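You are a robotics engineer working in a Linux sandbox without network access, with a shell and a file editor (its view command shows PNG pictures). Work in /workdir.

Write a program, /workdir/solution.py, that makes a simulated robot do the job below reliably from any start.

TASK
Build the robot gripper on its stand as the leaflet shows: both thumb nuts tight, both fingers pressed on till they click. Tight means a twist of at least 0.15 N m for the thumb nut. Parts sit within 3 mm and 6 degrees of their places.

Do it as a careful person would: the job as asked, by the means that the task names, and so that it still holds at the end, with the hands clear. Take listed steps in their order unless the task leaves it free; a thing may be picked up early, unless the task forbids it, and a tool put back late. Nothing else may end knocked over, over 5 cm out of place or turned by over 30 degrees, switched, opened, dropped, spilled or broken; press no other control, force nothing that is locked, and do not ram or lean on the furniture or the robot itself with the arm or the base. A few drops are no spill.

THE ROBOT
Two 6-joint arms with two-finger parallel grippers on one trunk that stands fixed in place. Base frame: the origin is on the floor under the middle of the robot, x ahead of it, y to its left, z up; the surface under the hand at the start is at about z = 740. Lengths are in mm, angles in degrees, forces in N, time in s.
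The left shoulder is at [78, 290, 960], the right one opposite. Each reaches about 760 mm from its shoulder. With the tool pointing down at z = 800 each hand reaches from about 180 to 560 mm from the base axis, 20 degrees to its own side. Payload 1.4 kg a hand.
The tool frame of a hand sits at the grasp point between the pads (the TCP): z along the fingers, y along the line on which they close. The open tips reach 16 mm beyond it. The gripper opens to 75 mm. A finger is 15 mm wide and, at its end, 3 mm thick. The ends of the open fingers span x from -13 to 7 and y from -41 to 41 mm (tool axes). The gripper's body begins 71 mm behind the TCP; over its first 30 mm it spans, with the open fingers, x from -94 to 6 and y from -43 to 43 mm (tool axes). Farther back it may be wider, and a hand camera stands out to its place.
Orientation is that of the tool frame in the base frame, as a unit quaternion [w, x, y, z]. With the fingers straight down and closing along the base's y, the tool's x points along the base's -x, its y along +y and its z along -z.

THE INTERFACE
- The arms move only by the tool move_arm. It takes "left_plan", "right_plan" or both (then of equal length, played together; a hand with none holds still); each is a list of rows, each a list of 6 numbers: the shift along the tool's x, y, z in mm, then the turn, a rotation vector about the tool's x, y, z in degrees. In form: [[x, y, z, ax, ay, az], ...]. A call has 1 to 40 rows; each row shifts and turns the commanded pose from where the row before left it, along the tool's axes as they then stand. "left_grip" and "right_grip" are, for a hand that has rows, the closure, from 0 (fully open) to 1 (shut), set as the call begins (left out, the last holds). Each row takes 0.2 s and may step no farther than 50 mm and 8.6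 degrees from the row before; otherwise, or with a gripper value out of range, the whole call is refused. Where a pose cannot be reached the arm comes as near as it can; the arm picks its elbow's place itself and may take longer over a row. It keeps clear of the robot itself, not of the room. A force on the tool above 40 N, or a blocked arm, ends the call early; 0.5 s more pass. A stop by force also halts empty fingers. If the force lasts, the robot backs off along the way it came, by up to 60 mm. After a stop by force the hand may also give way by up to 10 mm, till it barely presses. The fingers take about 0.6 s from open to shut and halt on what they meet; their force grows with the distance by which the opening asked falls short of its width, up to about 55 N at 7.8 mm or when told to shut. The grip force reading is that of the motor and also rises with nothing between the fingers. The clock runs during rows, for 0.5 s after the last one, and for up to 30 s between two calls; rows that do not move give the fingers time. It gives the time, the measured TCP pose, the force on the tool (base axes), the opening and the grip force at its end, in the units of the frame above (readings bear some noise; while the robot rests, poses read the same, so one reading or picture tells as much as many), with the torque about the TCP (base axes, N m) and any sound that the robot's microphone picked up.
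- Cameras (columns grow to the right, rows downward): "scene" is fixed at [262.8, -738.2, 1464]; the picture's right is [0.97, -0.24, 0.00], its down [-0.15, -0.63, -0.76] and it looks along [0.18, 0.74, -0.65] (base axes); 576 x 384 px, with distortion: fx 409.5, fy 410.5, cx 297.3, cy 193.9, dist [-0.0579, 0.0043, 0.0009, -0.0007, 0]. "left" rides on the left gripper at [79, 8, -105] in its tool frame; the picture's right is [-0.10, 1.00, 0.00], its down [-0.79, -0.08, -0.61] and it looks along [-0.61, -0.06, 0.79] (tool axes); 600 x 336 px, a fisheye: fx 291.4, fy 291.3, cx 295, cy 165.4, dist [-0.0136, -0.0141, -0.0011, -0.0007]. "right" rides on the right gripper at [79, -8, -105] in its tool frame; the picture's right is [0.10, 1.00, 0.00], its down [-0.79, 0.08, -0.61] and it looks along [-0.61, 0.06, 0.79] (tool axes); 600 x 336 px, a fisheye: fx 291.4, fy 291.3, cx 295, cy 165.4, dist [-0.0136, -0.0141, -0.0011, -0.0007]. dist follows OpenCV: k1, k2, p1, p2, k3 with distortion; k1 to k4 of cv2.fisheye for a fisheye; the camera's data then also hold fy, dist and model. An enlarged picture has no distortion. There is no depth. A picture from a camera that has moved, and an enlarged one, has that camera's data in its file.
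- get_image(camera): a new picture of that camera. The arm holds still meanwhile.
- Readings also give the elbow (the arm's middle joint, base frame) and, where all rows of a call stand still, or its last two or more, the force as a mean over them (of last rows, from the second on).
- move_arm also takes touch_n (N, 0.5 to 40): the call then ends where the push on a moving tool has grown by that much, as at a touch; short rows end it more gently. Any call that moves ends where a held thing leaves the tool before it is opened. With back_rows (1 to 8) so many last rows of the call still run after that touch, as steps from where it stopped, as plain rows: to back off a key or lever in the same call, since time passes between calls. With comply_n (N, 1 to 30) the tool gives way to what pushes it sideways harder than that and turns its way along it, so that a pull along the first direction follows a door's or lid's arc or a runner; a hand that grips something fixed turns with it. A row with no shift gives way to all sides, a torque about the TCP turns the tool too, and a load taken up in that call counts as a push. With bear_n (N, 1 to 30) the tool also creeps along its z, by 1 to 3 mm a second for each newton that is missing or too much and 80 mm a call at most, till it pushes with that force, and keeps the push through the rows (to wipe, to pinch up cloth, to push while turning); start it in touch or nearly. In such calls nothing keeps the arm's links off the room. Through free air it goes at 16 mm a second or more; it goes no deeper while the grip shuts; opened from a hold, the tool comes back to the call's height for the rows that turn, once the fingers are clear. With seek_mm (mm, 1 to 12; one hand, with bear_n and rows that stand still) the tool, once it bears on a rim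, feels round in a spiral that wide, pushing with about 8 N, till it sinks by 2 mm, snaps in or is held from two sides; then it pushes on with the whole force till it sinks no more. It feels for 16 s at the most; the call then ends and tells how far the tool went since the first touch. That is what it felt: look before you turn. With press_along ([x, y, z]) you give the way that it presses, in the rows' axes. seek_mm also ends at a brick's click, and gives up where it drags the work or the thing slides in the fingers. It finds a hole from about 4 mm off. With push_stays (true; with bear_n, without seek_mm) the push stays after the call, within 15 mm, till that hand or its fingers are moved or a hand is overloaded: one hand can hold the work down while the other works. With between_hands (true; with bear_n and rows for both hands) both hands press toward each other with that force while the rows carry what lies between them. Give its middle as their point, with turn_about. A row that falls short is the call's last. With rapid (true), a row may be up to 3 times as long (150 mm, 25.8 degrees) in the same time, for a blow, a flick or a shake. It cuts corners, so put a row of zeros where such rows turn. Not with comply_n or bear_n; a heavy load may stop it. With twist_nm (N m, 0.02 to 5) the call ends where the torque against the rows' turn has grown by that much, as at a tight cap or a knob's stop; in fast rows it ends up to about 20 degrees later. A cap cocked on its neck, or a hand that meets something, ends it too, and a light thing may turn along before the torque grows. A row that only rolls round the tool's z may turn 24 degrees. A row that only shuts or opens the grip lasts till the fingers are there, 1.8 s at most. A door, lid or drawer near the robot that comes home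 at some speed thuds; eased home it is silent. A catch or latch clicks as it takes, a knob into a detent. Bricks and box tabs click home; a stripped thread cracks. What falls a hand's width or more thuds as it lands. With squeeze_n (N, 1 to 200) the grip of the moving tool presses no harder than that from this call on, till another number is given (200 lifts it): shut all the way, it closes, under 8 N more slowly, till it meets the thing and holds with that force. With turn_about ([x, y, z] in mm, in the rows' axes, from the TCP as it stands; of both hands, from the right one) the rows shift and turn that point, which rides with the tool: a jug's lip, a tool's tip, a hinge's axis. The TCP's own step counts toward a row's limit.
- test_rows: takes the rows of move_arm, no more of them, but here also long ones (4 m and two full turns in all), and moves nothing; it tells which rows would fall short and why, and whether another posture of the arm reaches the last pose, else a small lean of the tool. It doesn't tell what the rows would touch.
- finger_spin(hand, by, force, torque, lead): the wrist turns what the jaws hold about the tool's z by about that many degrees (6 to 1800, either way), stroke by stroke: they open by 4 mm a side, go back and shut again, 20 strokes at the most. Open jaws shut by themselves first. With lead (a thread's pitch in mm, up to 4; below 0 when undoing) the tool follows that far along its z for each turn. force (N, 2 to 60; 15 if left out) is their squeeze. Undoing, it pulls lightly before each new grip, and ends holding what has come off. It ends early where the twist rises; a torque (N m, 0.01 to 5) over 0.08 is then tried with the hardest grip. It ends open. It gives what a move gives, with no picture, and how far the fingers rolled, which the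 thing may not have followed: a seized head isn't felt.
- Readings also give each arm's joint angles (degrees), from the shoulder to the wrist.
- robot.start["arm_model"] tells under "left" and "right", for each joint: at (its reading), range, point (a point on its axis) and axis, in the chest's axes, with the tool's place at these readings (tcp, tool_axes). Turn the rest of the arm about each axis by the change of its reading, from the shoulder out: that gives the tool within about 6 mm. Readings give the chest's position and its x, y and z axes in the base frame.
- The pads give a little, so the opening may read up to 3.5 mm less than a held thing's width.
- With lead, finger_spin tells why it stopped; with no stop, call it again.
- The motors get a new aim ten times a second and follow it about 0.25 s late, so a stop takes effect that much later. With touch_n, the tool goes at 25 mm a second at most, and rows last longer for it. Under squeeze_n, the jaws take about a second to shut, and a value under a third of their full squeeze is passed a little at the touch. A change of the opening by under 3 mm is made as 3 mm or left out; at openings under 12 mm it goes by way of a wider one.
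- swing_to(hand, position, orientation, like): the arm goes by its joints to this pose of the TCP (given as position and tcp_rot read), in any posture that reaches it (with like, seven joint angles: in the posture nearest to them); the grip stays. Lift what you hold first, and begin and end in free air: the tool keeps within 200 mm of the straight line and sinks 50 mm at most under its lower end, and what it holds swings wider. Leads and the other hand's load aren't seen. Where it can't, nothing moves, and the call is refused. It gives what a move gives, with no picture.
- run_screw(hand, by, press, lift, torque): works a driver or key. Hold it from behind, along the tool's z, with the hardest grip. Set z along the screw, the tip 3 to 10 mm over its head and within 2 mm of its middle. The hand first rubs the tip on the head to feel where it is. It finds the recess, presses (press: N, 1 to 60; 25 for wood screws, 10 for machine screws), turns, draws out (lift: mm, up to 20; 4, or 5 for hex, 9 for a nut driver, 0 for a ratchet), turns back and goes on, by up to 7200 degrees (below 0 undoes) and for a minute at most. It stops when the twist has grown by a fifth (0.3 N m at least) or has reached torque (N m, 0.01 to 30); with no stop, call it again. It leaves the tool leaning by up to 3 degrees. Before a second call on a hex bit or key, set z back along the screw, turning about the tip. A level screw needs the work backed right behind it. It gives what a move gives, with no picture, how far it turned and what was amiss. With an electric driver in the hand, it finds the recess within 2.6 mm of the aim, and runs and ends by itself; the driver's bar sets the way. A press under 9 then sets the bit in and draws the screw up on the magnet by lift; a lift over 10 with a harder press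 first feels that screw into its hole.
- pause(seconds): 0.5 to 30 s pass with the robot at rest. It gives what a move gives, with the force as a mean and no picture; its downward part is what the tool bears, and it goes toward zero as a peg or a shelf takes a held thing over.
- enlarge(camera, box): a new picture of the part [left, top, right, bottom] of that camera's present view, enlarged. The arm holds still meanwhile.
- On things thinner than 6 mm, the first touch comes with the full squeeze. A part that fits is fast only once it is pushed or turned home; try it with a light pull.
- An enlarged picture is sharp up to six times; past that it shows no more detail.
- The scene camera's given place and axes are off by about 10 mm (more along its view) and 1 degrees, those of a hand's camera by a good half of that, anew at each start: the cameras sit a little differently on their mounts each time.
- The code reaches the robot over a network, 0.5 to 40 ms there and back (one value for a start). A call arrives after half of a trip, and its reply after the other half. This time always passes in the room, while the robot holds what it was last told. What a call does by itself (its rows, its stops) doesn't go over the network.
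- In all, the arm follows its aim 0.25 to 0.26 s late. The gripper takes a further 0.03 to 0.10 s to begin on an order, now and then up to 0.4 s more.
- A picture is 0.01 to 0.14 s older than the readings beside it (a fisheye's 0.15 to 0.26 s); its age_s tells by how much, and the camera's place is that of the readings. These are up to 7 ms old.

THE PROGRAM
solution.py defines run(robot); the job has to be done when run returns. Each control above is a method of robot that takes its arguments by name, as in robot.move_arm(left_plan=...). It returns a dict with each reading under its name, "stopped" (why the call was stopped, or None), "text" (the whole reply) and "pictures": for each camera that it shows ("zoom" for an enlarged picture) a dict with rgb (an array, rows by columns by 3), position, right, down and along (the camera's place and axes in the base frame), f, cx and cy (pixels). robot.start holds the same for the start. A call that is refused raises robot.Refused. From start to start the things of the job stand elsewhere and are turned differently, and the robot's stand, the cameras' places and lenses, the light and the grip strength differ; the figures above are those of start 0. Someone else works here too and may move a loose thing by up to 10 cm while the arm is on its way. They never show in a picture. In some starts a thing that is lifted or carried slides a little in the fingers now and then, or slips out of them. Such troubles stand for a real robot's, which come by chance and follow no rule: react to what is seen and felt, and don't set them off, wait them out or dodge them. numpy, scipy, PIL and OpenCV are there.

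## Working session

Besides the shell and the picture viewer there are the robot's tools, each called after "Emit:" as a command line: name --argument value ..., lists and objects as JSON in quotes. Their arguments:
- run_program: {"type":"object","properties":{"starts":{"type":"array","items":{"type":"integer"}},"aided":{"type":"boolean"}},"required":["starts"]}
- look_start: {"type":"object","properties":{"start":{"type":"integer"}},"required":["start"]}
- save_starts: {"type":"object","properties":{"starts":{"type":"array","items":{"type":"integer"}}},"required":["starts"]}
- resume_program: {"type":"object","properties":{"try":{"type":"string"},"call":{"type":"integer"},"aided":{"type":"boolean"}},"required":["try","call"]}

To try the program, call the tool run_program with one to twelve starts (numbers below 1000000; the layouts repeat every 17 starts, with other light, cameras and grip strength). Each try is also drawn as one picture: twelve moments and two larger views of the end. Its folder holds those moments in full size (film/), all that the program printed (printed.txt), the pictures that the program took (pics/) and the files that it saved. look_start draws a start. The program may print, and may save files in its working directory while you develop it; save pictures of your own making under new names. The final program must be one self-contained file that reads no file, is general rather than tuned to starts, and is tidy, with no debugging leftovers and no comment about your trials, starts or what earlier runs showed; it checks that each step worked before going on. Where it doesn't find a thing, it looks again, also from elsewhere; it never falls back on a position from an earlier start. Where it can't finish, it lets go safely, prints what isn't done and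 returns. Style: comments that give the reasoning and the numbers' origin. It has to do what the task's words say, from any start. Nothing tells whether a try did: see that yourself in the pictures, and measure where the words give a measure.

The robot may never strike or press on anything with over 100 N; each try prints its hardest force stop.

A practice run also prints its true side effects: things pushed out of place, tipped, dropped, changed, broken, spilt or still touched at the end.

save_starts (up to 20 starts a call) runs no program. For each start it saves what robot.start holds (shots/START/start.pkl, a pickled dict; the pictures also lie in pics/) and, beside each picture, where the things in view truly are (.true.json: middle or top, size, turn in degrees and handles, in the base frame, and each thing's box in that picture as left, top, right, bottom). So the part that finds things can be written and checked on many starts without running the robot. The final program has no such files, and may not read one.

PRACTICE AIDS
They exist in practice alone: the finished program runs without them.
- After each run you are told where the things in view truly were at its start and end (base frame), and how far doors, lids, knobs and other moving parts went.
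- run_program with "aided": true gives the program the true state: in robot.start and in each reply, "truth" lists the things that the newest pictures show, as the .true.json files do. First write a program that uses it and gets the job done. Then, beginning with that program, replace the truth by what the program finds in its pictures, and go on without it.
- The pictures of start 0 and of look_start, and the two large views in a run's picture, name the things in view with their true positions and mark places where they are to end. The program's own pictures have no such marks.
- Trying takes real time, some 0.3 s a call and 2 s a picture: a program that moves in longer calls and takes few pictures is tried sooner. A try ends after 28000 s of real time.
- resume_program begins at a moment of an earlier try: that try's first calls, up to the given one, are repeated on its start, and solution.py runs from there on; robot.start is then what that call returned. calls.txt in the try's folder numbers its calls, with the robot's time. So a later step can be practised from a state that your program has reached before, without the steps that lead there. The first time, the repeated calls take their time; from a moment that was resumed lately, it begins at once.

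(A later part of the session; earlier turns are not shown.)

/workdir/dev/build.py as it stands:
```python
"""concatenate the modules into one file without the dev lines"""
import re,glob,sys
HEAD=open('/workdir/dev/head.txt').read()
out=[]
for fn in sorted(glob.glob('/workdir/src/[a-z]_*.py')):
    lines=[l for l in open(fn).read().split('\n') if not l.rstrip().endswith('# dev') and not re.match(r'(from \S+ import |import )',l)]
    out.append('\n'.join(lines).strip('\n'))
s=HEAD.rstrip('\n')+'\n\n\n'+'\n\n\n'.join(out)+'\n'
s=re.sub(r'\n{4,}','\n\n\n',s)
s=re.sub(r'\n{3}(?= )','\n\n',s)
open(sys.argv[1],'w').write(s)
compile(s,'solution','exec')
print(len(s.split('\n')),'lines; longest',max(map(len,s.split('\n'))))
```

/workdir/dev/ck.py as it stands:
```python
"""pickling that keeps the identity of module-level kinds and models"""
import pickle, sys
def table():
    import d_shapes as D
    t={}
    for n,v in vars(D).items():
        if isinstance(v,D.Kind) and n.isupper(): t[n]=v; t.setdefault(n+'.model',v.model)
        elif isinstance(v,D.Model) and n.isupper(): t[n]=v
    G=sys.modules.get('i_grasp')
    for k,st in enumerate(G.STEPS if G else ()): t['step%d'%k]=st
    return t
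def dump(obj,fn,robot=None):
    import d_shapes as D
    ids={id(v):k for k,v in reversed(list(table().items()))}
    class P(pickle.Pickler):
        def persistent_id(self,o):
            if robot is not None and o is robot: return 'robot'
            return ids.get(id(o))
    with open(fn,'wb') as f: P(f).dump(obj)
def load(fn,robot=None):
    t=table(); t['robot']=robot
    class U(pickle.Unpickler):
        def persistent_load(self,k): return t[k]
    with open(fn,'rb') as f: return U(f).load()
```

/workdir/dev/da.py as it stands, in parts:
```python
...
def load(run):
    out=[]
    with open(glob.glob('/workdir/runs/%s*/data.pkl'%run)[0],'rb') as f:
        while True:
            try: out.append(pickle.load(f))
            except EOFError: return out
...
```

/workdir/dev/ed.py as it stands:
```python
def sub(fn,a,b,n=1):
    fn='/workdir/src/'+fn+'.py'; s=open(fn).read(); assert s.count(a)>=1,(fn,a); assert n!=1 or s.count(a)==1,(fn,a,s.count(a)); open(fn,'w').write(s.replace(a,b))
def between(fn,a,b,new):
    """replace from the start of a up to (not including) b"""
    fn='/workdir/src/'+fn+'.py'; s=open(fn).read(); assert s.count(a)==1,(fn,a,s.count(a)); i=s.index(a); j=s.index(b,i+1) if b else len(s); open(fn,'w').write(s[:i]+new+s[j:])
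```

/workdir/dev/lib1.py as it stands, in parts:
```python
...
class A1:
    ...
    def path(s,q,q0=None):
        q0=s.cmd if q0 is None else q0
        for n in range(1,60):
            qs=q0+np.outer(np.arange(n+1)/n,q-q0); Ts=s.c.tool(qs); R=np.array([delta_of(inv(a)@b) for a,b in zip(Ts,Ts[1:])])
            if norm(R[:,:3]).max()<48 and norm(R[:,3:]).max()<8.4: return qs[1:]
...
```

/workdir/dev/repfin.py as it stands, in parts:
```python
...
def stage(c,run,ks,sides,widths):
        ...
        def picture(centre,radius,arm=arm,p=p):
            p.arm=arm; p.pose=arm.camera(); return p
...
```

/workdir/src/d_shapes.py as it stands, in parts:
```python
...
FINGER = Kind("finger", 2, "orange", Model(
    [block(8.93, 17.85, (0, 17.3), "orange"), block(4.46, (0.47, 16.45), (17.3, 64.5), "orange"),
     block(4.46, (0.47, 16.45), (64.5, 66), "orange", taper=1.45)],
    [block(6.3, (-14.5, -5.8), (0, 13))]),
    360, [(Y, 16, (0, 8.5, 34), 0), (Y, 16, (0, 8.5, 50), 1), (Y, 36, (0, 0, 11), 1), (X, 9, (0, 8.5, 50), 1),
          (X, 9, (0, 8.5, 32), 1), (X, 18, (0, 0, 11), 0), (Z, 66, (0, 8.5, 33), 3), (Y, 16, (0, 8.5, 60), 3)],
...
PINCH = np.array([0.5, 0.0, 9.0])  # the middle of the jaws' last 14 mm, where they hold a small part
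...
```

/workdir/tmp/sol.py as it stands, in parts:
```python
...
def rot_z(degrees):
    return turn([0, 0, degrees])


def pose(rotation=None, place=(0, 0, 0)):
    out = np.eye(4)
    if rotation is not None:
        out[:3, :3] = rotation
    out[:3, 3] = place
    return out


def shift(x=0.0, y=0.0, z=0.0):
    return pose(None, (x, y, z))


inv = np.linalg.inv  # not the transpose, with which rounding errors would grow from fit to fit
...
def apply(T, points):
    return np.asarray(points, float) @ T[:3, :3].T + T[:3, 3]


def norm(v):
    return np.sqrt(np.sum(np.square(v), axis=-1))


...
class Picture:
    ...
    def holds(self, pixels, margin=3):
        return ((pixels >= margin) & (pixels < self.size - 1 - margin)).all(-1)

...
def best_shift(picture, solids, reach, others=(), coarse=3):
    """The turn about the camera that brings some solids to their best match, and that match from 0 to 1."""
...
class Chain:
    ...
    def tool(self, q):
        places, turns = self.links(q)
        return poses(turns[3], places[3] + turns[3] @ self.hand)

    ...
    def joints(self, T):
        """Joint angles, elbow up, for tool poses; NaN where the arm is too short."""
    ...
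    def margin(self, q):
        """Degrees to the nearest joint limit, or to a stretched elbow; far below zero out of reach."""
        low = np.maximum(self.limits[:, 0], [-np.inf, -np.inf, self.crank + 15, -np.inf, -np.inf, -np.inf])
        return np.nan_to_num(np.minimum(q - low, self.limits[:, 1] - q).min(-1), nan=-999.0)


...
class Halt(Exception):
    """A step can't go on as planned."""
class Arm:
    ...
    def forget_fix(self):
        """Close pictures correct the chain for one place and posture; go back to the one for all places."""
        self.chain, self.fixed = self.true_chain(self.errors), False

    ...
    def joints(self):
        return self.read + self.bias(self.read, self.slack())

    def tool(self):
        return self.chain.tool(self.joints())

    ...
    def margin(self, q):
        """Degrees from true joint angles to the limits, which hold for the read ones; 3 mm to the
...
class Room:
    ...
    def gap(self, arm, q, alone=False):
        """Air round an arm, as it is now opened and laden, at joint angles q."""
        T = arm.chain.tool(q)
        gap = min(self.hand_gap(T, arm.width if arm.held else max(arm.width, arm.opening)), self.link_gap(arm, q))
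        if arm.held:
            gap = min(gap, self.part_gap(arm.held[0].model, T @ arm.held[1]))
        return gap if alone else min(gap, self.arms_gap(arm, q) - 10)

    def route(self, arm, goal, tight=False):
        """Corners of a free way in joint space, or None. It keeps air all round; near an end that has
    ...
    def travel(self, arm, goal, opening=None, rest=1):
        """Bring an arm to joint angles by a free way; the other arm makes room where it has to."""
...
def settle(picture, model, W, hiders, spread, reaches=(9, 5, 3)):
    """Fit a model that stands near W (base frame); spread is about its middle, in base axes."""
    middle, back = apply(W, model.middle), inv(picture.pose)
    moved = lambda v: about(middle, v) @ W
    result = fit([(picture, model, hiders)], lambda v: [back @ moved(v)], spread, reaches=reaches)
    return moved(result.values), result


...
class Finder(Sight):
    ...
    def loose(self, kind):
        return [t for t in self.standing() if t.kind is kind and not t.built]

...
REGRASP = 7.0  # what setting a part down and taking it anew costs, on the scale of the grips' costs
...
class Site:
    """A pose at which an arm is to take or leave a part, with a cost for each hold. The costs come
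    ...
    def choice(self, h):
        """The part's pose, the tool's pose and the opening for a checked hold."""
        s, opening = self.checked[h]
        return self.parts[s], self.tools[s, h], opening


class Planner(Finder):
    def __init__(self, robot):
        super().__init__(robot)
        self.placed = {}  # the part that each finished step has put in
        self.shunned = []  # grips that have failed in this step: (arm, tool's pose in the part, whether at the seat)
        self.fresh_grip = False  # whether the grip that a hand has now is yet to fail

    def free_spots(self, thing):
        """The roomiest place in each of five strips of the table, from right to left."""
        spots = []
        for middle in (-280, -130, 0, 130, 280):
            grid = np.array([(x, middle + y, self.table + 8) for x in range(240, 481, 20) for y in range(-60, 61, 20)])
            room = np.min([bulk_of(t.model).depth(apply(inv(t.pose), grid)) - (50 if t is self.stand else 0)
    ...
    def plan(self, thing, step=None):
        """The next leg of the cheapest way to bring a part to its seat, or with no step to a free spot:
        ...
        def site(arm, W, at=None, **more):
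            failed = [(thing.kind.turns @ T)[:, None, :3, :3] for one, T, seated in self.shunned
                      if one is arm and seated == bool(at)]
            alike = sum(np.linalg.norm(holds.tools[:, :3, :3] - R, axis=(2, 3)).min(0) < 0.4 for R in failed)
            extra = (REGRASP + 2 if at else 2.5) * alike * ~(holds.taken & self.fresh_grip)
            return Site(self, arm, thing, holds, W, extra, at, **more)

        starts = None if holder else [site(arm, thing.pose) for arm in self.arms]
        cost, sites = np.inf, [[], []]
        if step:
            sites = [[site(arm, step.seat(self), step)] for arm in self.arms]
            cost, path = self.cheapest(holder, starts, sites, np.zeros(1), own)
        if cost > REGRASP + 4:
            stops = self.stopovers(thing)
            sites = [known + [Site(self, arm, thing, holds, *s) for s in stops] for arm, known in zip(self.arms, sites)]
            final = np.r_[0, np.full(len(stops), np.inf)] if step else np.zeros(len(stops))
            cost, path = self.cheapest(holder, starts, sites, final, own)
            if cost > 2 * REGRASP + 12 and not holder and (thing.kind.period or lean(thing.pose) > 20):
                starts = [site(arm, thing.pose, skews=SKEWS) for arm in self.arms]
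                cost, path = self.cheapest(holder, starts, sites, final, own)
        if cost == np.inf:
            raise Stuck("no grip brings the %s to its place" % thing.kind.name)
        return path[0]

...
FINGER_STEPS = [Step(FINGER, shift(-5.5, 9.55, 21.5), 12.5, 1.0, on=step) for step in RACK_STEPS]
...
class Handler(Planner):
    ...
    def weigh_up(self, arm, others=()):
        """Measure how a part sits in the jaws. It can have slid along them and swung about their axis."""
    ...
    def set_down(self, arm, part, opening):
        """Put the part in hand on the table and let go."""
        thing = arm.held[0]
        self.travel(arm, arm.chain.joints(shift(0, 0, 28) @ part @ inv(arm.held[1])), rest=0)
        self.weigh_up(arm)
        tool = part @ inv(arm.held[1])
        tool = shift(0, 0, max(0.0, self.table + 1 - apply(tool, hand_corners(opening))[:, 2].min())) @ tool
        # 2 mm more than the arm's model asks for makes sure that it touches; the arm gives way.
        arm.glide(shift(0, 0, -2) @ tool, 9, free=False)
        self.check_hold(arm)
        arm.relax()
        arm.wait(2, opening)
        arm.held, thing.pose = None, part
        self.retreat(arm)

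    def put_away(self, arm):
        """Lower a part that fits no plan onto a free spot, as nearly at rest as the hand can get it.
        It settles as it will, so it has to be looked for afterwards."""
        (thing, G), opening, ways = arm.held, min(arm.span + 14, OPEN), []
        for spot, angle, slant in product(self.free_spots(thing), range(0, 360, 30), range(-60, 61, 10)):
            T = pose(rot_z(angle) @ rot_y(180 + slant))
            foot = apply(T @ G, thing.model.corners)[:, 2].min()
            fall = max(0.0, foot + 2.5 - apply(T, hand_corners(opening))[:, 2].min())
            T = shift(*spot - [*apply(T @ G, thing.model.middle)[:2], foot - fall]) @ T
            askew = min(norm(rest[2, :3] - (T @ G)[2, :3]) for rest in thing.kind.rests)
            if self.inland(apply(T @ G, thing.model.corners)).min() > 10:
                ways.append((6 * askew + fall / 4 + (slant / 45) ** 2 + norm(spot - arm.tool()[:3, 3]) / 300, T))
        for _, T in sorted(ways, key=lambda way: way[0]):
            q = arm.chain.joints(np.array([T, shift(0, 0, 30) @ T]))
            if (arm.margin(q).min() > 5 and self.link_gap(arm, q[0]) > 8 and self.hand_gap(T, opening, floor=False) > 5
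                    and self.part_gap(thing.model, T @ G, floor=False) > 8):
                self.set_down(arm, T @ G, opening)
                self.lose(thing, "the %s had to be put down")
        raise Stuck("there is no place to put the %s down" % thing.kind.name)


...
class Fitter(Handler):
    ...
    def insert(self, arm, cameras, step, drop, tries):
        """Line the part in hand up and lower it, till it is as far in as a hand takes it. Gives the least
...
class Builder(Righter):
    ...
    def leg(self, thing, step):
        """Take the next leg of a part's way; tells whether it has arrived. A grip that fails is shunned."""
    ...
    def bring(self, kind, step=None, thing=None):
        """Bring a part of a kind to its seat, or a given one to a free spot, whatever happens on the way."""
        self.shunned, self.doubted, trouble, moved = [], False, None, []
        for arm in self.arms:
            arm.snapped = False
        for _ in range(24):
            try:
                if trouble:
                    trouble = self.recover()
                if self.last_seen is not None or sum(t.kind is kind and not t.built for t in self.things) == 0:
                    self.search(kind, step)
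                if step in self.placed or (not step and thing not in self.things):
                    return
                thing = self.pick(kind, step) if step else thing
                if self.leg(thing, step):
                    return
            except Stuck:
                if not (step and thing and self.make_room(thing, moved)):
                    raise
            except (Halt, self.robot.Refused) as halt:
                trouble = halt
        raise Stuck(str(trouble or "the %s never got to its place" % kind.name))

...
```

View /workdir/tmp/m.png

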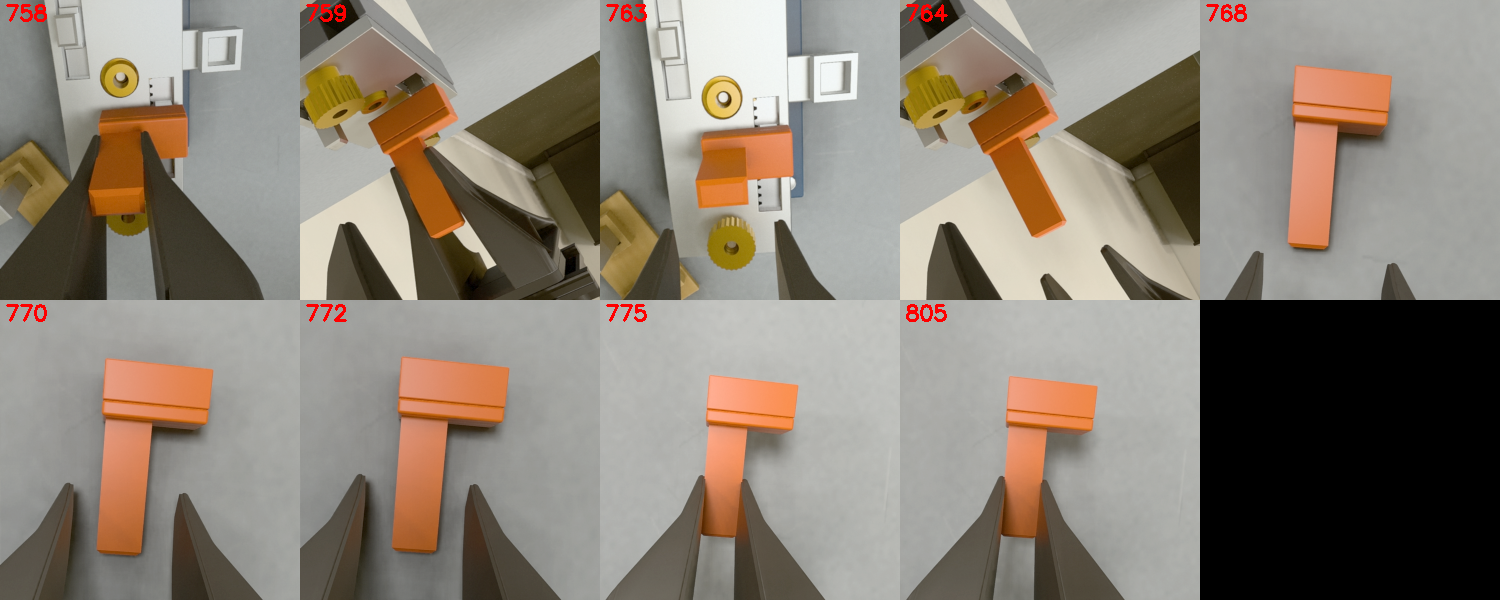

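```bash
cd /workdir; cat > dev/t240.py <<'E'
from repfin import *
def state():
    n,c=ck.load('runs/051_start121/ck_12.pkl')
    for a in c.arms: a.forget_fix()
    arm=stage(c,'061_start240',(775,),'r',(15.2,))[0]; arm.opening=0
    t=c.loose(FINGER)[0]; p=arm.picture(0,0); best=[]
    for rest in FINGER.rests[:2]:
        for a in range(0,360,10):
            W=pose(rot_z(a))@rest; W=shift(*(apply(arm.tool(),PINCH)-apply(W,[0,8.5,52])))@W
            if abs((inv(arm.tool())@W)[1,1])<0.95: continue
            ch,_=best_shift(p,[(t.model,inv(p.pose)@W)],60,[p.hand],coarse=4); W=p.pose@ch@inv(p.pose)@W
            W,r=settle(p,t.model,W,[p.hand],[4,4,2,3,3,5],(14,7,3)); best.append((r.share,W))
    s,W=max(best,key=lambda b:b[0]); arm.held=t,inv(arm.tool())@W; arm.span=16; c.fresh_grip=True; c.shunned=[]
    L=arm.twin; L.read=np.array([-12.0, 0.0, 85.0, 75.0, 90.0, 0.0]); L.aim=L.read.copy()
    return c,arm,t
if __name__=='__main__':
    c,arm,t=state(); print(c.things,arm.joints().round(),apply(inv(arm.held[1]),PINCH),c.gap(arm,arm.joints()),arm.margin(arm.joints()))
    for k in range(3):
        devlog.S.f=io.StringIO(); h,site=c.plan(t,FINGER_STEPS[1]); print(devlog.S.f.getvalue().strip())
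        part,_,opening=site.choice(h); up=site.step.clear+6 if site.step else 28
        goal=arm.chain.joints(shift(0,0,up)@part@inv(arm.held[1])); t0=time.time()
        print(' goal',goal.round(),'margin',arm.margin(goal),'gap',c.gap(arm,goal),'route',c.route(arm,goal),c.route(arm,goal,True),time.time()-t0)
        c.shunned.append((arm,site.holds.tools[h],bool(site.step))); c.fresh_grip=False
E
timeout 400 python dev/t240.py
```

```text
Traceback (most recent call last):
  File "/workdir/dev/t240.py", line 17, in <module>
    c,arm,t=state(); print(c.things,arm.joints().round(),apply(inv(arm.held[1]),PINCH),c.gap(arm,arm.joints()),arm.margin(arm.joints()))
            ~~~~~^^
  File "/workdir/dev/t240.py", line 14, in state
    L=arm.twin; L.read=np.array([-12.0, 0.0, 85.0, 75.0, 90.0, 0.0]); L.aim=L.read.copy()
      ^^^^^^^^
AttributeError: 'Arm' object has no attribute 'twin'
```

```bash
cd /workdir; sed -i "s/    for a in c.arms: a.forget_fix()/    for a,b in (c.arms,c.arms[::-1]): a.forget_fix(); a.twin=b\n    c.fallen=set()/" dev/t240.py; timeout 400 python dev/t240.py
```

```text
[fix@[454, 55, 799]/1.00, finger@[457, 76, 882]/0.79, finger@[340, -280, 747]/0.76, thumb nut@[466, 116, 853]/0.65, capacitor@[466, 23, 794]/0.67, finger pad@[310, 10, 752]/0.67, pinion@[465, 55, 837]/0.64, deck@[466, 55, 830]/0.64, shell@[466, 55, 798]/0.78, motor@[466, 55, 808]/0.76, driver board@[466, 87, 797]/0.62, mast@[556, 147, 775]/0.62, fix@[542, 169, 748]/0.83, rack@[448, 71, 844]/0.88, rack@[483, 40, 844]/0.72, camera@[281, -115, 752]/0.74, thumb nut@[466, -6, 853]/0.63, finger pad@[531, -234, 752]/0.89, cover@[466, 54, 841]/0.84, fix@[599, -281, 748]/0.84] [-26.  38. 120.  40.  59.  60.] [-1.91  3.2  55.76] 32.197207663952554 26.550585565084646
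0    0.0 plan finger@[340, -280, 747]/0.76 15.55 [[r [340. 340.] 16 59 6.67] [l [340. 340.] 16 20 1.20] [l seat 16 20 0.69]]
 goal [67. 73. 43.  6. 95.  3.] margin 15.03959690022414 gap 28.000000000000114 route [array([ 63.29,  -1.23, 116.35, -13.73,  91.77,   1.17]), array([63.29, 48.77, 77.35, -4.73, 91.77,  1.17]), array([66.64, 72.54, 43.25,  5.7 , 94.62,  2.92])] [array([69.59, 16.47, 98.42, -9.25, 97.13,  4.47]), array([69.59, 48.47, 77.62, -4.45, 97.13,  4.47]), array([66.64, 72.54, 43.25,  5.7 , 94.62,  2.92])] 12.403322219848633
0    0.0 plan finger@[340, -280, 747]/0.76 15.55 [[r [340. 340.] 16 59 6.67] [l [340. 340.] 16 20 1.20] [l seat 16 20 0.69]]
 goal [67. 73. 43.  6. 95.  3.] margin 15.03959690022414 gap 28.000000000000114 route [array([ 63.29,  -1.23, 116.35, -13.73,  91.77,   1.17]), array([63.29, 48.77, 77.35, -4.73, 91.77,  1.17]), array([66.64, 72.54, 43.25,  5.7 , 94.62,  2.92])] [array([69.59, 16.47, 98.42, -9.25, 97.13,  4.47]), array([69.59, 48.47, 77.62, -4.45, 97.13,  4.47]), array([66.64, 72.54, 43.25,  5.7 , 94.62,  2.92])] 12.340361595153809
0    0.0 plan finger@[340, -280, 747]/0.76 15.55 [[r [340. 340.] 16 59 6.67] [l [340. 340.] 16 20 1.20] [l seat 16 20 0.69]]
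 goal [67. 73. 43.  6. 95.  3.] margin 15.03959690022414 gap 28.000000000000114 route [array([ 63.29,  -1.23, 116.35, -13.73,  91.77,   1.17]), array([63.29, 48.77, 77.35, -4.73, 91.77,  1.17]), array([66.64, 72.54, 43.25,  5.7 , 94.62,  2.92])] [array([69.59, 16.47, 98.42, -9.25, 97.13,  4.47]), array([69.59, 48.47, 77.62, -4.45, 97.13,  4.47]), array([66.64, 72.54, 43.25,  5.7 , 94.62,  2.92])] 12.767647981643677
```

```bash
cd /workdir; cp -r src tmp/src_061; cat > tmp/e2.py <<'E'
import sys; sys.path.insert(0,'/workdir/dev')
from ed import *
sub('i_grasp','''        self.fresh_grip = False  # whether the grip that a hand has now is yet to fail
''','''        self.fresh_grip = False  # whether the grip that a hand has now is yet to fail
        self.unreached = []  # where an arm found no way to set a part down in this step: (arm, the part's middle)

    def detour(self, arm, point):
        """What it is worth to avoid a spot to which an arm has found no way."""
        return REGRASP * sum(one is arm and norm(point - there) < 80 for one, there in self.unreached)
''')
sub('i_grasp','''            sites = [known + [Site(self, arm, thing, holds, *s) for s in stops] for arm, known in zip(self.arms, sites)]
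''','''            for arm, known in zip(self.arms, sites):
                known += [Site(self, arm, thing, holds, W, extra + self.detour(arm, W[:3, 3])) for W, extra in stops]
''')
sub('j_work','''        self.travel(arm, arm.chain.joints(shift(0, 0, 28) @ part @ inv(arm.held[1])), rest=0)
        self.weigh_up(arm)
''','''        try:
            self.travel(arm, arm.chain.joints(shift(0, 0, 28) @ part @ inv(arm.held[1])), rest=0)
        except Halt:
            self.unreached.append((arm, apply(part, thing.model.middle)))
            raise
        self.weigh_up(arm)
''')
sub('j_work','''                ways.append((6 * askew + fall / 4 + (slant / 45) ** 2 + norm(spot - arm.tool()[:3, 3]) / 300, T))
''','''                far = norm(spot - arm.tool()[:3, 3]) / 300 + self.detour(arm, spot)
                ways.append((6 * askew + fall / 4 + (slant / 45) ** 2 + far, T))
''')
sub('l_main','''        self.shunned, self.doubted, trouble, moved = [], False, None, []
''','''        self.shunned, self.unreached, self.doubted, trouble, moved = [], [], False, None, []
''')
E
python tmp/e2.py; cat > dev/t240b.py <<'E'
from t240 import *
c,arm,t=state(); c.unreached=[]
def no(*a,**k): raise Halt('no way')
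c.travel=no
for k in range(4):
    devlog.S.f=io.StringIO(); t0=time.time()
    try: c.leg(t,FINGER_STEPS[1])
    except Halt as e: print(devlog.S.f.getvalue().strip(),e,round(time.time()-t0,1))
for k in range(2):
    try: c.put_away(arm)
    except Halt as e: print(e,c.unreached[-1][1].round())
E
timeout 500 python dev/t240b.py
```

```text
0    0.0 plan finger@[340, -280, 747]/0.76 15.55 [[r [340. 340.] 16 59 6.67] [l [340. 340.] 16 20 1.20] [l seat 16 20 0.69]] no way 1.9
0    0.0 plan finger@[340, -280, 747]/0.76 18.99 [[r [260. -40.] 16 59 8.25] [l [260. -40.] 9 20 2.54] [l seat 9 20 0.20]] no way 1.3
0    0.0 plan finger@[340, -280, 747]/0.76 19.34 [[r [ 340. -280.] 16 59 7.75] [r [ 340. -280.] 9 30 3.15] [r seat 9 30 0.44]] no way 1.1
0    0.0 plan finger@[340, -280, 747]/0.76 22.55 [[r [340. 340.] 16 59 13.67] [l [340. 340.] 16 20 1.20] [l seat 16 20 0.69]] no way 1.4
no way [ 340. -190.  752.]
no way [260. 130. 773.]
```

```bash
cd /workdir; python dev/build.py tmp/sol.py && python dev/lint.py tmp/sol.py && cp tmp/sol.py solution.py && cp tmp/sol.py tmp/sol_062.py && diff tmp/sol_061.py solution.py; python -c "import solution"; grep -n -i "open(\|pickle\|LOG\|KEEP\|# dev\|truth\|trial\|start [0-9]" solution.py | head
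```

```text
3167 lines; longest 130
unused local plan known 2055
unused local plan known 2056
1998a1999,2003
>         self.unreached = []  # where an arm found no way to set a part down in this step: (arm, the part's middle)
> 
>     def detour(self, arm, point):
>         """What it is worth to avoid a spot to which an arm has found no way."""
>         return REGRASP * sum(one is arm and norm(point - there) < 80 for one, there in self.unreached)
2050c2055,2056
<             sites = [known + [Site(self, arm, thing, holds, *s) for s in stops] for arm, known in zip(self.arms, sites)]
---
>             for arm, known in zip(self.arms, sites):
>                 known += [Site(self, arm, thing, holds, W, extra + self.detour(arm, W[:3, 3])) for W, extra in stops]
2356c2362,2366
<         self.travel(arm, arm.chain.joints(shift(0, 0, 28) @ part @ inv(arm.held[1])), rest=0)
---
>         try:
>             self.travel(arm, arm.chain.joints(shift(0, 0, 28) @ part @ inv(arm.held[1])), rest=0)
>         except Halt:
>             self.unreached.append((arm, apply(part, thing.model.middle)))
>             raise
2379c2389,2390
<                 ways.append((6 * askew + fall / 4 + (slant / 45) ** 2 + norm(spot - arm.tool()[:3, 3]) / 300, T))
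---
>                 far = norm(spot - arm.tool()[:3, 3]) / 300 + self.detour(arm, spot)
>                 ways.append((6 * askew + fall / 4 + (slant / 45) ** 2 + far, T))
3045c3056
<         self.shunned, self.doubted, trouble, moved = [], False, None, []
---
>         self.shunned, self.unreached, self.doubted, trouble, moved = [], [], False, None, []
279:            keep = (filled > 0) & (filled < 16) & ((filled != 8) | mixed)
280:            self._creases = points[keep], along[keep]
342:        """Colour gradients, in units of the picture's grain. A logarithm evens out light and shade."""
344:        image = cv2.GaussianBlur(np.log(image + 0.35 * image.mean() + 4), (0, 0), 0.9)
350:    def logs(self):
351:        """Logarithms of brightness, of red over blue, and of green over both."""
352:        logs = np.log(cv2.GaussianBlur(self.rgb.astype(np.float32), (0, 0), 1.0) + 6)
353:        return logs @ np.array([[1, 1, 1], [3, 0, -3], [-1.5, 3, -1.5]], np.float32).T / 3
358:        light, red, green = np.moveaxis(self.logs - self.grey.astype(np.float32), -1, 0)
384:    keep = np.flatnonzero((np.diff(marks, prepend=0) > 0) & picture.holds(pixels) & (seen[:, 2] > 20))
```

Emit:
run_program --starts '[256,257,258,259,261,263,267,269,270,271]'

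```text
start 256: the program ran to its end; ended at 1423 s after 1034 calls; force stops 0; side effects: none; picture: runs/062_start256/film.png
truly, at the start (base frame, mm): gear motor middle [286.0, -205.0, 769.0], turned 149.0 degrees; driver board middle [474.0, 117.0, 764.0], turned -113.0 degrees; capacitor middle [356.0, -200.0, 755.0], turned 72.0 degrees; gripper shell middle [661.0, 236.0, 763.0], turned 7.0 degrees; guide deck middle [268.0, 281.0, 748.0], turned 2.0 degrees; brass pinion middle [225.0, -96.0, 750.0], turned 13.0 degrees; slotted cover middle [545.0, -455.0, 761.0], turned -69.0 degrees; toothed rack middle [358.0, 434.0, 757.0], turned 41.0 degrees; finger pad middle [298.0, -129.0, 753.0], turned -1.0 degrees; toothed rack middle [248.0, 124.0, 757.0], turned 175.0 degrees; finger pad middle [344.0, -266.0, 753.0], turned -142.0 degrees; camera mast middle [454.0, 70.0, 776.0], turned -113.0 degrees; wrist camera middle [340.0, -511.0, 752.0], turned -135.0 degrees; thumb nut middle [535.0, -106.0, 749.0], turned -179.0 degrees; gripper finger middle [267.0, -302.0, 748.0], turned 178.0 degrees; thumb nut middle [479.0, -85.0, 749.0], turned 47.0 degrees
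truly, at the end (base frame, mm): gear motor middle [414.0, -94.0, 808.0], turned 59.0 degrees; driver board middle [415.0, -64.0, 797.0], turned -90.0 degrees; capacitor middle [415.0, -127.0, 794.0], turned -144.0 degrees; gripper shell middle [416.0, -96.0, 799.0], turned -90.0 degrees; guide deck middle [415.0, -95.0, 830.0], turned -90.0 degrees; brass pinion middle [415.0, -94.0, 838.0], turned -44.0 degrees; slotted cover middle [415.0, -95.0, 841.0], turned 90.0 degrees; toothed rack middle [432.0, -111.0, 845.0], turned 90.0 degrees; finger pad middle [416.0, -73.0, 906.0], turned -89.0 degrees; toothed rack middle [398.0, -78.0, 845.0], turned -91.0 degrees; finger pad middle [414.0, -117.0, 906.0], turned -89.0 degrees; camera mast middle [357.0, -95.0, 802.0], turned -90.0 degrees; wrist camera middle [357.0, -95.0, 835.0], turned -90.0 degrees; thumb nut middle [415.0, -156.0, 853.0], turned -155.0 degrees; gripper finger middle [423.0, -117.0, 882.0], turned 91.0 degrees; thumb nut middle [415.0, -34.0, 853.0], turned -15.0 degrees
The gripper is built.

start 257: the program ran to its end; ended at 1645 s after 1221 calls; force stops 0; side effects: none; picture: runs/062_start257/film.png
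truly, at the start (base frame, mm): gear motor middle [595.0, 271.0, 769.0], turned 105.0 degrees; driver board middle [529.0, 191.0, 764.0], turned -59.0 degrees; capacitor middle [256.0, 274.0, 755.0], turned -142.0 degrees; gripper shell middle [657.0, 392.0, 763.0], turned 38.0 degrees; guide deck middle [453.0, 376.0, 748.0], turned -144.0 degrees; brass pinion middle [388.0, 498.0, 750.0], turned 158.0 degrees; slotted cover middle [597.0, -281.0, 761.0], turned -89.0 degrees; toothed rack middle [401.0, 237.0, 757.0], turned -44.0 degrees; finger pad middle [529.0, -234.0, 753.0], turned 1.0 degrees; toothed rack middle [550.0, 18.0, 757.0], turned -67.0 degrees; finger pad middle [312.0, 10.0, 753.0], turned -53.0 degrees; camera mast middle [555.0, 147.0, 776.0], turned -59.0 degrees; wrist camera middle [281.0, -115.0, 752.0], turned -83.0 degrees; thumb nut middle [420.0, -174.0, 749.0], turned -60.0 degrees; gripper finger middle [268.0, 188.0, 748.0], turned -139.0 degrees; thumb nut middle [405.0, -53.0, 749.0], turned -75.0 degrees
truly, at the end (base frame, mm): driver board middle [465.0, 88.0, 797.0], turned -90.0 degrees; capacitor middle [465.0, 22.0, 794.0], turned -172.0 degrees; gripper shell middle [465.0, 54.0, 799.0], turned -90.0 degrees; guide deck middle [464.0, 56.0, 830.0], turned 90.0 degrees; brass pinion middle [464.0, 55.0, 838.0], turned -134.0 degrees; slotted cover middle [464.0, 56.0, 841.0], turned -90.0 degrees; toothed rack middle [447.0, 72.0, 845.0], turned -90.0 degrees; finger pad middle [463.0, 33.0, 906.0], turned 90.0 degrees; toothed rack middle [481.0, 38.0, 845.0], turned 91.0 degrees; finger pad middle [467.0, 77.0, 906.0], turned -88.0 degrees; camera mast middle [407.0, 54.0, 802.0], turned 90.0 degrees; wrist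 camera middle [407.0, 54.0, 835.0], turned -90.0 degrees; thumb nut middle [465.0, -6.0, 853.0], turned -104.0 degrees; gripper finger middle [472.0, 33.0, 882.0], turned 90.0 degrees; thumb nut middle [465.0, 116.0, 853.0], turned -117.0 degrees; gripper finger middle [458.0, 77.0, 882.0], turned -90.0 degrees
The gripper is built.

start 258: the program ran to its end; ended at 1362 s after 991 calls; force stops 0; side effects: none; picture: runs/062_start258/film.png
truly, at the start (base frame, mm): gear motor middle [369.0, -59.0, 769.0], turned 110.0 degrees; driver board middle [584.0, 126.0, 764.0], turned -92.0 degrees; capacitor middle [434.0, 42.0, 755.0], turned 116.0 degrees; gripper shell middle [603.0, 268.0, 763.0], turned 163.0 degrees; guide deck middle [407.0, 335.0, 748.0], turned -100.0 degrees; brass pinion middle [323.0, -3.0, 750.0], turned -84.0 degrees; slotted cover middle [574.0, -423.0, 761.0], turned -86.0 degrees; toothed rack middle [276.0, 412.0, 757.0], turned 167.0 degrees; finger pad middle [358.0, -349.0, 753.0], turned 140.0 degrees; toothed rack middle [447.0, 161.0, 757.0], turned 41.0 degrees; finger pad middle [295.0, -214.0, 753.0], turned 109.0 degrees; camera mast middle [582.0, 75.0, 776.0], turned -92.0 degrees; wrist camera middle [336.0, 154.0, 752.0], turned 19.0 degrees; thumb nut middle [542.0, -313.0, 749.0], turned 29.0 degrees; gripper finger middle [304.0, -142.0, 748.0], turned -125.0 degrees; thumb nut middle [265.0, -392.0, 749.0], turned -136.0 degrees
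truly, at the end (base frame, mm): gear motor middle [466.0, -45.0, 808.0], turned 64.0 degrees; driver board middle [466.0, -13.0, 797.0], turned -90.0 degrees; capacitor middle [465.0, -77.0, 794.0], turned -123.0 degrees; gripper shell middle [465.0, -45.0, 799.0], turned 90.0 degrees; guide deck middle [465.0, -45.0, 830.0], turned 90.0 degrees; brass pinion middle [466.0, -45.0, 838.0], turned -90.0 degrees; slotted cover middle [465.0, -46.0, 841.0], turned 90.0 degrees; toothed rack middle [482.0, -62.0, 845.0], turned 89.0 degrees; finger pad middle [463.0, -67.0, 906.0], turned 89.0 degrees; toothed rack middle [448.0, -29.0, 845.0], turned -90.0 degrees; finger pad middle [466.0, -24.0, 906.0], turned 90.0 degrees; camera mast middle [407.0, -45.0, 802.0], turned -90.0 degrees; wrist camera middle [407.0, -45.0, 835.0], turned 90.0 degrees; thumb nut middle [465.0, 16.0, 853.0], turned -16.0 degrees; gripper finger middle [472.0, -67.0, 882.0], turned 89.0 degrees; thumb nut middle [465.0, -106.0, 853.0], turned 176.0 degrees
The gripper is built.

start 259: the program ran to its end; ended at 1417 s after 1008 calls; force stops 0; side effects: none; picture: runs/062_start259/film.png
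truly, at the start (base frame, mm): gear motor middle [404.0, -16.0, 769.0], turned -89.0 degrees; driver board middle [515.0, 148.0, 764.0], turned -126.0 degrees; capacitor middle [470.0, 40.0, 755.0], turned -145.0 degrees; gripper shell middle [631.0, 332.0, 763.0], turned -126.0 degrees; guide deck middle [451.0, 403.0, 748.0], turned -22.0 degrees; brass pinion middle [308.0, 243.0, 750.0], turned -151.0 degrees; slotted cover middle [497.0, -430.0, 761.0], turned -111.0 degrees; toothed rack middle [331.0, 60.0, 757.0], turned 41.0 degrees; finger pad middle [343.0, -55.0, 753.0], turned -70.0 degrees; toothed rack middle [306.0, 332.0, 757.0], turned 91.0 degrees; finger pad middle [327.0, -464.0, 753.0], turned -41.0 degrees; camera mast middle [485.0, 107.0, 776.0], turned -126.0 degrees; wrist camera middle [563.0, -143.0, 752.0], turned 8.0 degrees; thumb nut middle [415.0, -258.0, 749.0], turned 47.0 degrees; gripper finger middle [514.0, -293.0, 748.0], turned 4.0 degrees; thumb nut middle [303.0, -393.0, 749.0], turned 34.0 degrees
truly, at the end (base frame, mm): gear motor middle [464.0, -45.0, 808.0], turned -92.0 degrees; driver board middle [465.0, -14.0, 797.0], turned 90.0 degrees; capacitor middle [465.0, -77.0, 794.0], turned 62.0 degrees; gripper shell middle [465.0, -45.0, 799.0], turned 90.0 degrees; guide deck middle [464.0, -44.0, 830.0], turned -90.0 degrees; brass pinion middle [464.0, -44.0, 838.0], turned 94.0 degrees; slotted cover middle [465.0, -45.0, 841.0], turned -90.0 degrees; toothed rack middle [447.0, -28.0, 845.0], turned -90.0 degrees; finger pad middle [465.0, -23.0, 906.0], turned -90.0 degrees; toothed rack middle [481.0, -61.0, 845.0], turned 90.0 degrees; finger pad middle [464.0, -67.0, 906.0], turned -89.0 degrees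; camera mast middle [408.0, -45.0, 802.0], turned -90.0 degrees; wrist camera middle [407.0, -45.0, 835.0], turned -90.0 degrees; thumb nut middle [465.0, 16.0, 853.0], turned 148.0 degrees; gripper finger middle [457.0, -23.0, 882.0], turned -90.0 degrees; thumb nut middle [465.0, -106.0, 853.0], turned -18.0 degrees
The gripper is built.

start 261: the program ran to its end; ended at 1647 s after 1199 calls; force stops 0; side effects: none; picture: runs/062_start261/film.png
truly, at the start (base frame, mm): gear motor middle [500.0, 216.0, 769.0], turned -100.0 degrees; driver board middle [578.0, 351.0, 764.0], turned -114.0 degrees; capacitor middle [571.0, 128.0, 755.0], turned -50.0 degrees; gripper shell middle [315.0, 351.0, 763.0], turned 72.0 degrees; guide deck middle [539.0, 456.0, 748.0], turned 150.0 degrees; brass pinion middle [430.0, 195.0, 750.0], turned 31.0 degrees; slotted cover middle [514.0, -217.0, 761.0], turned -77.0 degrees; toothed rack middle [454.0, 600.0, 757.0], turned 23.0 degrees; finger pad middle [553.0, 13.0, 753.0], turned 146.0 degrees; toothed rack middle [350.0, 208.0, 757.0], turned -124.0 degrees; finger pad middle [380.0, -189.0, 753.0], turned -133.0 degrees; camera mast middle [557.0, 305.0, 776.0], turned -114.0 degrees; wrist camera middle [376.0, 60.0, 752.0], turned -172.0 degrees; thumb nut middle [234.0, -68.0, 749.0], turned -77.0 degrees; gripper finger middle [234.0, -127.0, 748.0], turned 159.0 degrees; thumb nut middle [240.0, 4.0, 749.0], turned 60.0 degrees
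truly, at the end (base frame, mm): gear motor middle [465.0, 105.0, 808.0], turned 172.0 degrees; driver board middle [465.0, 137.0, 797.0], turned 90.0 degrees; gripper shell middle [465.0, 105.0, 799.0], turned -90.0 degrees; guide deck middle [464.0, 106.0, 830.0], turned 90.0 degrees; brass pinion middle [465.0, 105.0, 838.0], turned 16.0 degrees; slotted cover middle [464.0, 105.0, 841.0], turned 90.0 degrees; toothed rack middle [482.0, 89.0, 845.0], turned 89.0 degrees; finger pad middle [464.0, 84.0, 906.0], turned 90.0 degrees; toothed rack middle [447.0, 121.0, 845.0], turned -90.0 degrees; finger pad middle [466.0, 126.0, 906.0], turned -90.0 degrees; camera mast middle [407.0, 105.0, 802.0], turned -89.0 degrees; wrist camera middle [407.0, 105.0, 835.0], turned 93.0 degrees; thumb nut middle [465.0, 44.0, 853.0], turned -84.0 degrees; gripper finger middle [472.0, 84.0, 882.0], turned 90.0 degrees; thumb nut middle [465.0, 166.0, 853.0], turned 11.0 degrees; gripper finger middle [457.0, 126.0, 882.0], turned -90.0 degrees
The gripper is built.

start 263: the program ran to its end; ended at 1388 s after 1029 calls; force stops 0; side effects: none; picture: runs/062_start263/film.png
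truly, at the start (base frame, mm): gear motor middle [534.0, -172.0, 769.0], turned -170.0 degrees; driver board middle [439.0, 147.0, 764.0], turned -88.0 degrees; capacitor middle [504.0, -28.0, 755.0], turned -115.0 degrees; gripper shell middle [441.0, 347.0, 763.0], turned -47.0 degrees; guide deck middle [308.0, 395.0, 748.0], turned -96.0 degrees; brass pinion middle [536.0, 126.0, 750.0], turned 58.0 degrees; slotted cover middle [602.0, -343.0, 761.0], turned -121.0 degrees; toothed rack middle [203.0, 375.0, 757.0], turned 107.0 degrees; finger pad middle [210.0, -438.0, 753.0], turned -43.0 degrees; toothed rack middle [386.0, 102.0, 757.0], turned -90.0 degrees; finger pad middle [427.0, -443.0, 753.0], turned 40.0 degrees; camera mast middle [441.0, 97.0, 776.0], turned -88.0 degrees; wrist camera middle [276.0, -363.0, 752.0], turned 160.0 degrees; thumb nut middle [266.0, -202.0, 749.0], turned -112.0 degrees; gripper finger middle [241.0, 4.0, 748.0], turned 53.0 degrees; thumb nut middle [444.0, -137.0, 749.0], turned -41.0 degrees
truly, at the end (base frame, mm): gear motor middle [414.0, -45.0, 808.0], turned 163.0 degrees; driver board middle [415.0, -12.0, 797.0], turned -90.0 degrees; capacitor middle [415.0, -77.0, 794.0], turned -129.0 degrees; gripper shell middle [415.0, -45.0, 799.0], turned -90.0 degrees; guide deck middle [414.0, -44.0, 830.0], turned 90.0 degrees; brass pinion middle [414.0, -45.0, 838.0], turned 40.0 degrees; slotted cover middle [414.0, -45.0, 841.0], turned -90.0 degrees; toothed rack middle [431.0, -61.0, 845.0], turned 90.0 degrees; finger pad middle [413.0, -66.0, 906.0], turned -89.0 degrees; toothed rack middle [397.0, -29.0, 845.0], turned -90.0 degrees; finger pad middle [415.0, -23.0, 906.0], turned 91.0 degrees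; camera mast middle [357.0, -45.0, 802.0], turned -90.0 degrees; wrist camera middle [358.0, -45.0, 835.0], turned 90.0 degrees; thumb nut middle [415.0, -106.0, 853.0], turned 111.0 degrees; gripper finger middle [422.0, -66.0, 882.0], turned 91.0 degrees; thumb nut middle [415.0, 16.0, 853.0], turned -177.0 degrees
The gripper is built.

start 267: the program ran to its end; ended at 1498 s after 1088 calls; force stops 0; side effects: none; picture: runs/062_start267/film.png
truly, at the start (base frame, mm): gear motor middle [343.0, 122.0, 769.0], turned 170.0 degrees; driver board middle [534.0, 125.0, 764.0], turned -78.0 degrees; capacitor middle [387.0, 20.0, 755.0], turned -151.0 degrees; gripper shell middle [228.0, 153.0, 763.0], turned 113.0 degrees; guide deck middle [311.0, -24.0, 748.0], turned -104.0 degrees; brass pinion middle [500.0, -124.0, 750.0], turned 87.0 degrees; slotted cover middle [439.0, -422.0, 761.0], turned -60.0 degrees; toothed rack middle [474.0, 229.0, 757.0], turned -143.0 degrees; finger pad middle [323.0, -256.0, 753.0], turned 153.0 degrees; toothed rack middle [289.0, 393.0, 757.0], turned -51.0 degrees; finger pad middle [291.0, -576.0, 753.0], turned -149.0 degrees; camera mast middle [545.0, 76.0, 776.0], turned -78.0 degrees; wrist camera middle [202.0, -247.0, 752.0], turned 176.0 degrees; thumb nut middle [283.0, -202.0, 749.0], turned -54.0 degrees; gripper finger middle [266.0, -372.0, 748.0], turned 161.0 degrees; thumb nut middle [528.0, 12.0, 749.0], turned -4.0 degrees
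truly, at the end (base frame, mm): gear motor middle [414.0, -95.0, 808.0], turned 98.0 degrees; driver board middle [415.0, -63.0, 797.0], turned -90.0 degrees; capacitor middle [415.0, -128.0, 794.0], turned 103.0 degrees; gripper shell middle [415.0, -95.0, 799.0], turned 90.0 degrees; guide deck middle [415.0, -95.0, 830.0], turned -90.0 degrees; brass pinion middle [415.0, -95.0, 838.0], turned 75.0 degrees; slotted cover middle [415.0, -95.0, 841.0], turned 90.0 degrees; toothed rack middle [398.0, -78.0, 845.0], turned -90.0 degrees; finger pad middle [416.0, -73.0, 906.0], turned 90.0 degrees; toothed rack middle [432.0, -113.0, 845.0], turned 90.0 degrees; finger pad middle [414.0, -118.0, 906.0], turned -91.0 degrees; camera mast middle [357.0, -95.0, 802.0], turned -90.0 degrees; wrist camera middle [357.0, -95.0, 835.0], turned -90.0 degrees; thumb nut middle [415.0, -156.0, 853.0], turned -108.0 degrees; gripper finger middle [423.0, -118.0, 882.0], turned 90.0 degrees; thumb nut middle [415.0, -34.0, 853.0], turned -71.0 degrees
The gripper is built.

start 269: the program ran to its end; ended at 1433 s after 1000 calls; force stops 0; side effects: none; picture: runs/062_start269/film.png
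truly, at the start (base frame, mm): gear motor middle [420.0, 471.0, 769.0], turned 151.0 degrees; driver board middle [437.0, 257.0, 764.0], turned -87.0 degrees; capacitor middle [218.0, 189.0, 755.0], turned -11.0 degrees; gripper shell middle [641.0, 329.0, 763.0], turned -77.0 degrees; guide deck middle [343.0, 278.0, 748.0], turned -92.0 degrees; brass pinion middle [284.0, 191.0, 750.0], turned 177.0 degrees; slotted cover middle [512.0, -283.0, 761.0], turned -83.0 degrees; toothed rack middle [436.0, 371.0, 757.0], turned 168.0 degrees; finger pad middle [356.0, -122.0, 753.0], turned 78.0 degrees; toothed rack middle [245.0, 455.0, 757.0], turned -117.0 degrees; finger pad middle [379.0, -176.0, 753.0], turned -155.0 degrees; camera mast middle [440.0, 206.0, 776.0], turned -87.0 degrees; wrist camera middle [554.0, -157.0, 752.0], turned 74.0 degrees; thumb nut middle [437.0, -242.0, 749.0], turned -135.0 degrees; gripper finger middle [332.0, 123.0, 748.0], turned -103.0 degrees; thumb nut middle [361.0, -252.0, 749.0], turned 76.0 degrees
truly, at the end (base frame, mm): gear motor middle [465.0, 55.0, 808.0], turned 57.0 degrees; driver board middle [465.0, 86.0, 797.0], turned -90.0 degrees; capacitor middle [465.0, 24.0, 794.0], turned -77.0 degrees; gripper shell middle [465.0, 56.0, 799.0], turned 90.0 degrees; guide deck middle [464.0, 54.0, 830.0], turned 90.0 degrees; brass pinion middle [464.0, 55.0, 838.0], turned -17.0 degrees; slotted cover middle [466.0, 55.0, 841.0], turned 90.0 degrees; toothed rack middle [447.0, 71.0, 845.0], turned -90.0 degrees; finger pad middle [466.0, 76.0, 906.0], turned 90.0 degrees; toothed rack middle [482.0, 38.0, 845.0], turned 90.0 degrees; finger pad middle [464.0, 33.0, 906.0], turned -90.0 degrees; camera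 mast middle [407.0, 55.0, 802.0], turned -89.0 degrees; wrist camera middle [407.0, 55.0, 835.0], turned 91.0 degrees; thumb nut middle [465.0, 116.0, 853.0], turned -141.0 degrees; gripper finger middle [458.0, 76.0, 882.0], turned -90.0 degrees; thumb nut middle [465.0, -6.0, 853.0], turned -54.0 degrees
The gripper is built.

start 270: the program ran to its end; ended at 1414 s after 1020 calls; force stops 0; side effects: none; picture: runs/062_start270/film.png
truly, at the start (base frame, mm): gear motor middle [338.0, 61.0, 769.0], turned -108.0 degrees; driver board middle [517.0, 169.0, 764.0], turned -88.0 degrees; capacitor middle [318.0, 338.0, 755.0], turned 132.0 degrees; gripper shell middle [543.0, 342.0, 763.0], turned 0.0 degrees; guide deck middle [405.0, 290.0, 748.0], turned -78.0 degrees; brass pinion middle [428.0, -94.0, 750.0], turned 116.0 degrees; slotted cover middle [546.0, -436.0, 761.0], turned -104.0 degrees; toothed rack middle [367.0, 157.0, 757.0], turned -139.0 degrees; finger pad middle [501.0, -267.0, 753.0], turned -170.0 degrees; toothed rack middle [447.0, 99.0, 757.0], turned 105.0 degrees; finger pad middle [397.0, -371.0, 753.0], turned 2.0 degrees; camera mast middle [519.0, 118.0, 776.0], turned -88.0 degrees; wrist camera middle [349.0, -52.0, 752.0], turned -124.0 degrees; thumb nut middle [467.0, -382.0, 749.0], turned 100.0 degrees; gripper finger middle [604.0, -85.0, 748.0], turned 143.0 degrees; thumb nut middle [513.0, -206.0, 749.0], turned 129.0 degrees
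truly, at the end (base frame, mm): gear motor middle [515.0, -45.0, 808.0], turned 178.0 degrees; driver board middle [516.0, -12.0, 797.0], turned -90.0 degrees; capacitor middle [515.0, -76.0, 794.0], turned 149.0 degrees; gripper shell middle [515.0, -45.0, 799.0], turned -90.0 degrees; guide deck middle [515.0, -46.0, 830.0], turned -90.0 degrees; brass pinion middle [515.0, -45.0, 838.0], turned 90.0 degrees; slotted cover middle [515.0, -44.0, 841.0], turned 91.0 degrees; toothed rack middle [532.0, -62.0, 845.0], turned 90.0 degrees; finger pad middle [515.0, -23.0, 906.0], turned -90.0 degrees; toothed rack middle [498.0, -28.0, 845.0], turned -90.0 degrees; finger pad middle [514.0, -67.0, 906.0], turned 89.0 degrees; camera mast middle [458.0, -45.0, 802.0], turned -90.0 degrees; wrist camera middle [457.0, -45.0, 835.0], turned -89.0 degrees; thumb nut middle [515.0, -106.0, 853.0], turned -85.0 degrees; gripper finger middle [522.0, -67.0, 882.0], turned 89.0 degrees; thumb nut middle [515.0, 16.0, 853.0], turned 86.0 degrees
The gripper is built.

start 271: the program ran to its end; ended at 1381 s after 981 calls; force stops 0; side effects: none; picture: runs/062_start271/film.png
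truly, at the start (base frame, mm): gear motor middle [352.0, 159.0, 769.0], turned -125.0 degrees; driver board middle [485.0, 135.0, 764.0], turned -55.0 degrees; capacitor middle [290.0, -96.0, 755.0], turned 31.0 degrees; gripper shell middle [680.0, 278.0, 763.0], turned 31.0 degrees; guide deck middle [430.0, 393.0, 748.0], turned 57.0 degrees; brass pinion middle [402.0, 262.0, 750.0], turned -2.0 degrees; slotted cover middle [585.0, -417.0, 761.0], turned -94.0 degrees; toothed rack middle [250.0, 155.0, 757.0], turned 84.0 degrees; finger pad middle [407.0, -463.0, 753.0], turned -107.0 degrees; toothed rack middle [251.0, 331.0, 757.0], turned -92.0 degrees; finger pad middle [256.0, -52.0, 753.0], turned -48.0 degrees; camera mast middle [514.0, 94.0, 776.0], turned -55.0 degrees; wrist camera middle [269.0, -383.0, 752.0], turned 169.0 degrees; thumb nut middle [475.0, -360.0, 749.0], turned -92.0 degrees; gripper finger middle [375.0, -39.0, 748.0], turned 45.0 degrees; thumb nut middle [335.0, -511.0, 749.0], turned 141.0 degrees
truly, at the end (base frame, mm): gear motor middle [465.0, -46.0, 808.0], turned 142.0 degrees; driver board middle [466.0, -13.0, 797.0], turned -90.0 degrees; capacitor middle [465.0, -76.0, 794.0], turned -80.0 degrees; gripper shell middle [465.0, -45.0, 799.0], turned -90.0 degrees; guide deck middle [465.0, -44.0, 830.0], turned -90.0 degrees; brass pinion middle [465.0, -46.0, 838.0], turned -79.0 degrees; slotted cover middle [465.0, -45.0, 841.0], turned 90.0 degrees; toothed rack middle [448.0, -28.0, 845.0], turned -90.0 degrees; finger pad middle [464.0, -68.0, 906.0], turned -91.0 degrees; toothed rack middle [482.0, -63.0, 845.0], turned 90.0 degrees; finger pad middle [467.0, -23.0, 906.0], turned 90.0 degrees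; camera mast middle [407.0, -45.0, 802.0], turned -88.0 degrees; wrist camera middle [407.0, -45.0, 835.0], turned -88.0 degrees; thumb nut middle [465.0, 16.0, 853.0], turned -91.0 degrees; gripper finger middle [458.0, -23.0, 882.0], turned -90.0 degrees; thumb nut middle [465.0, -106.0, 853.0], turned 76.0 degrees
The gripper is built.
```

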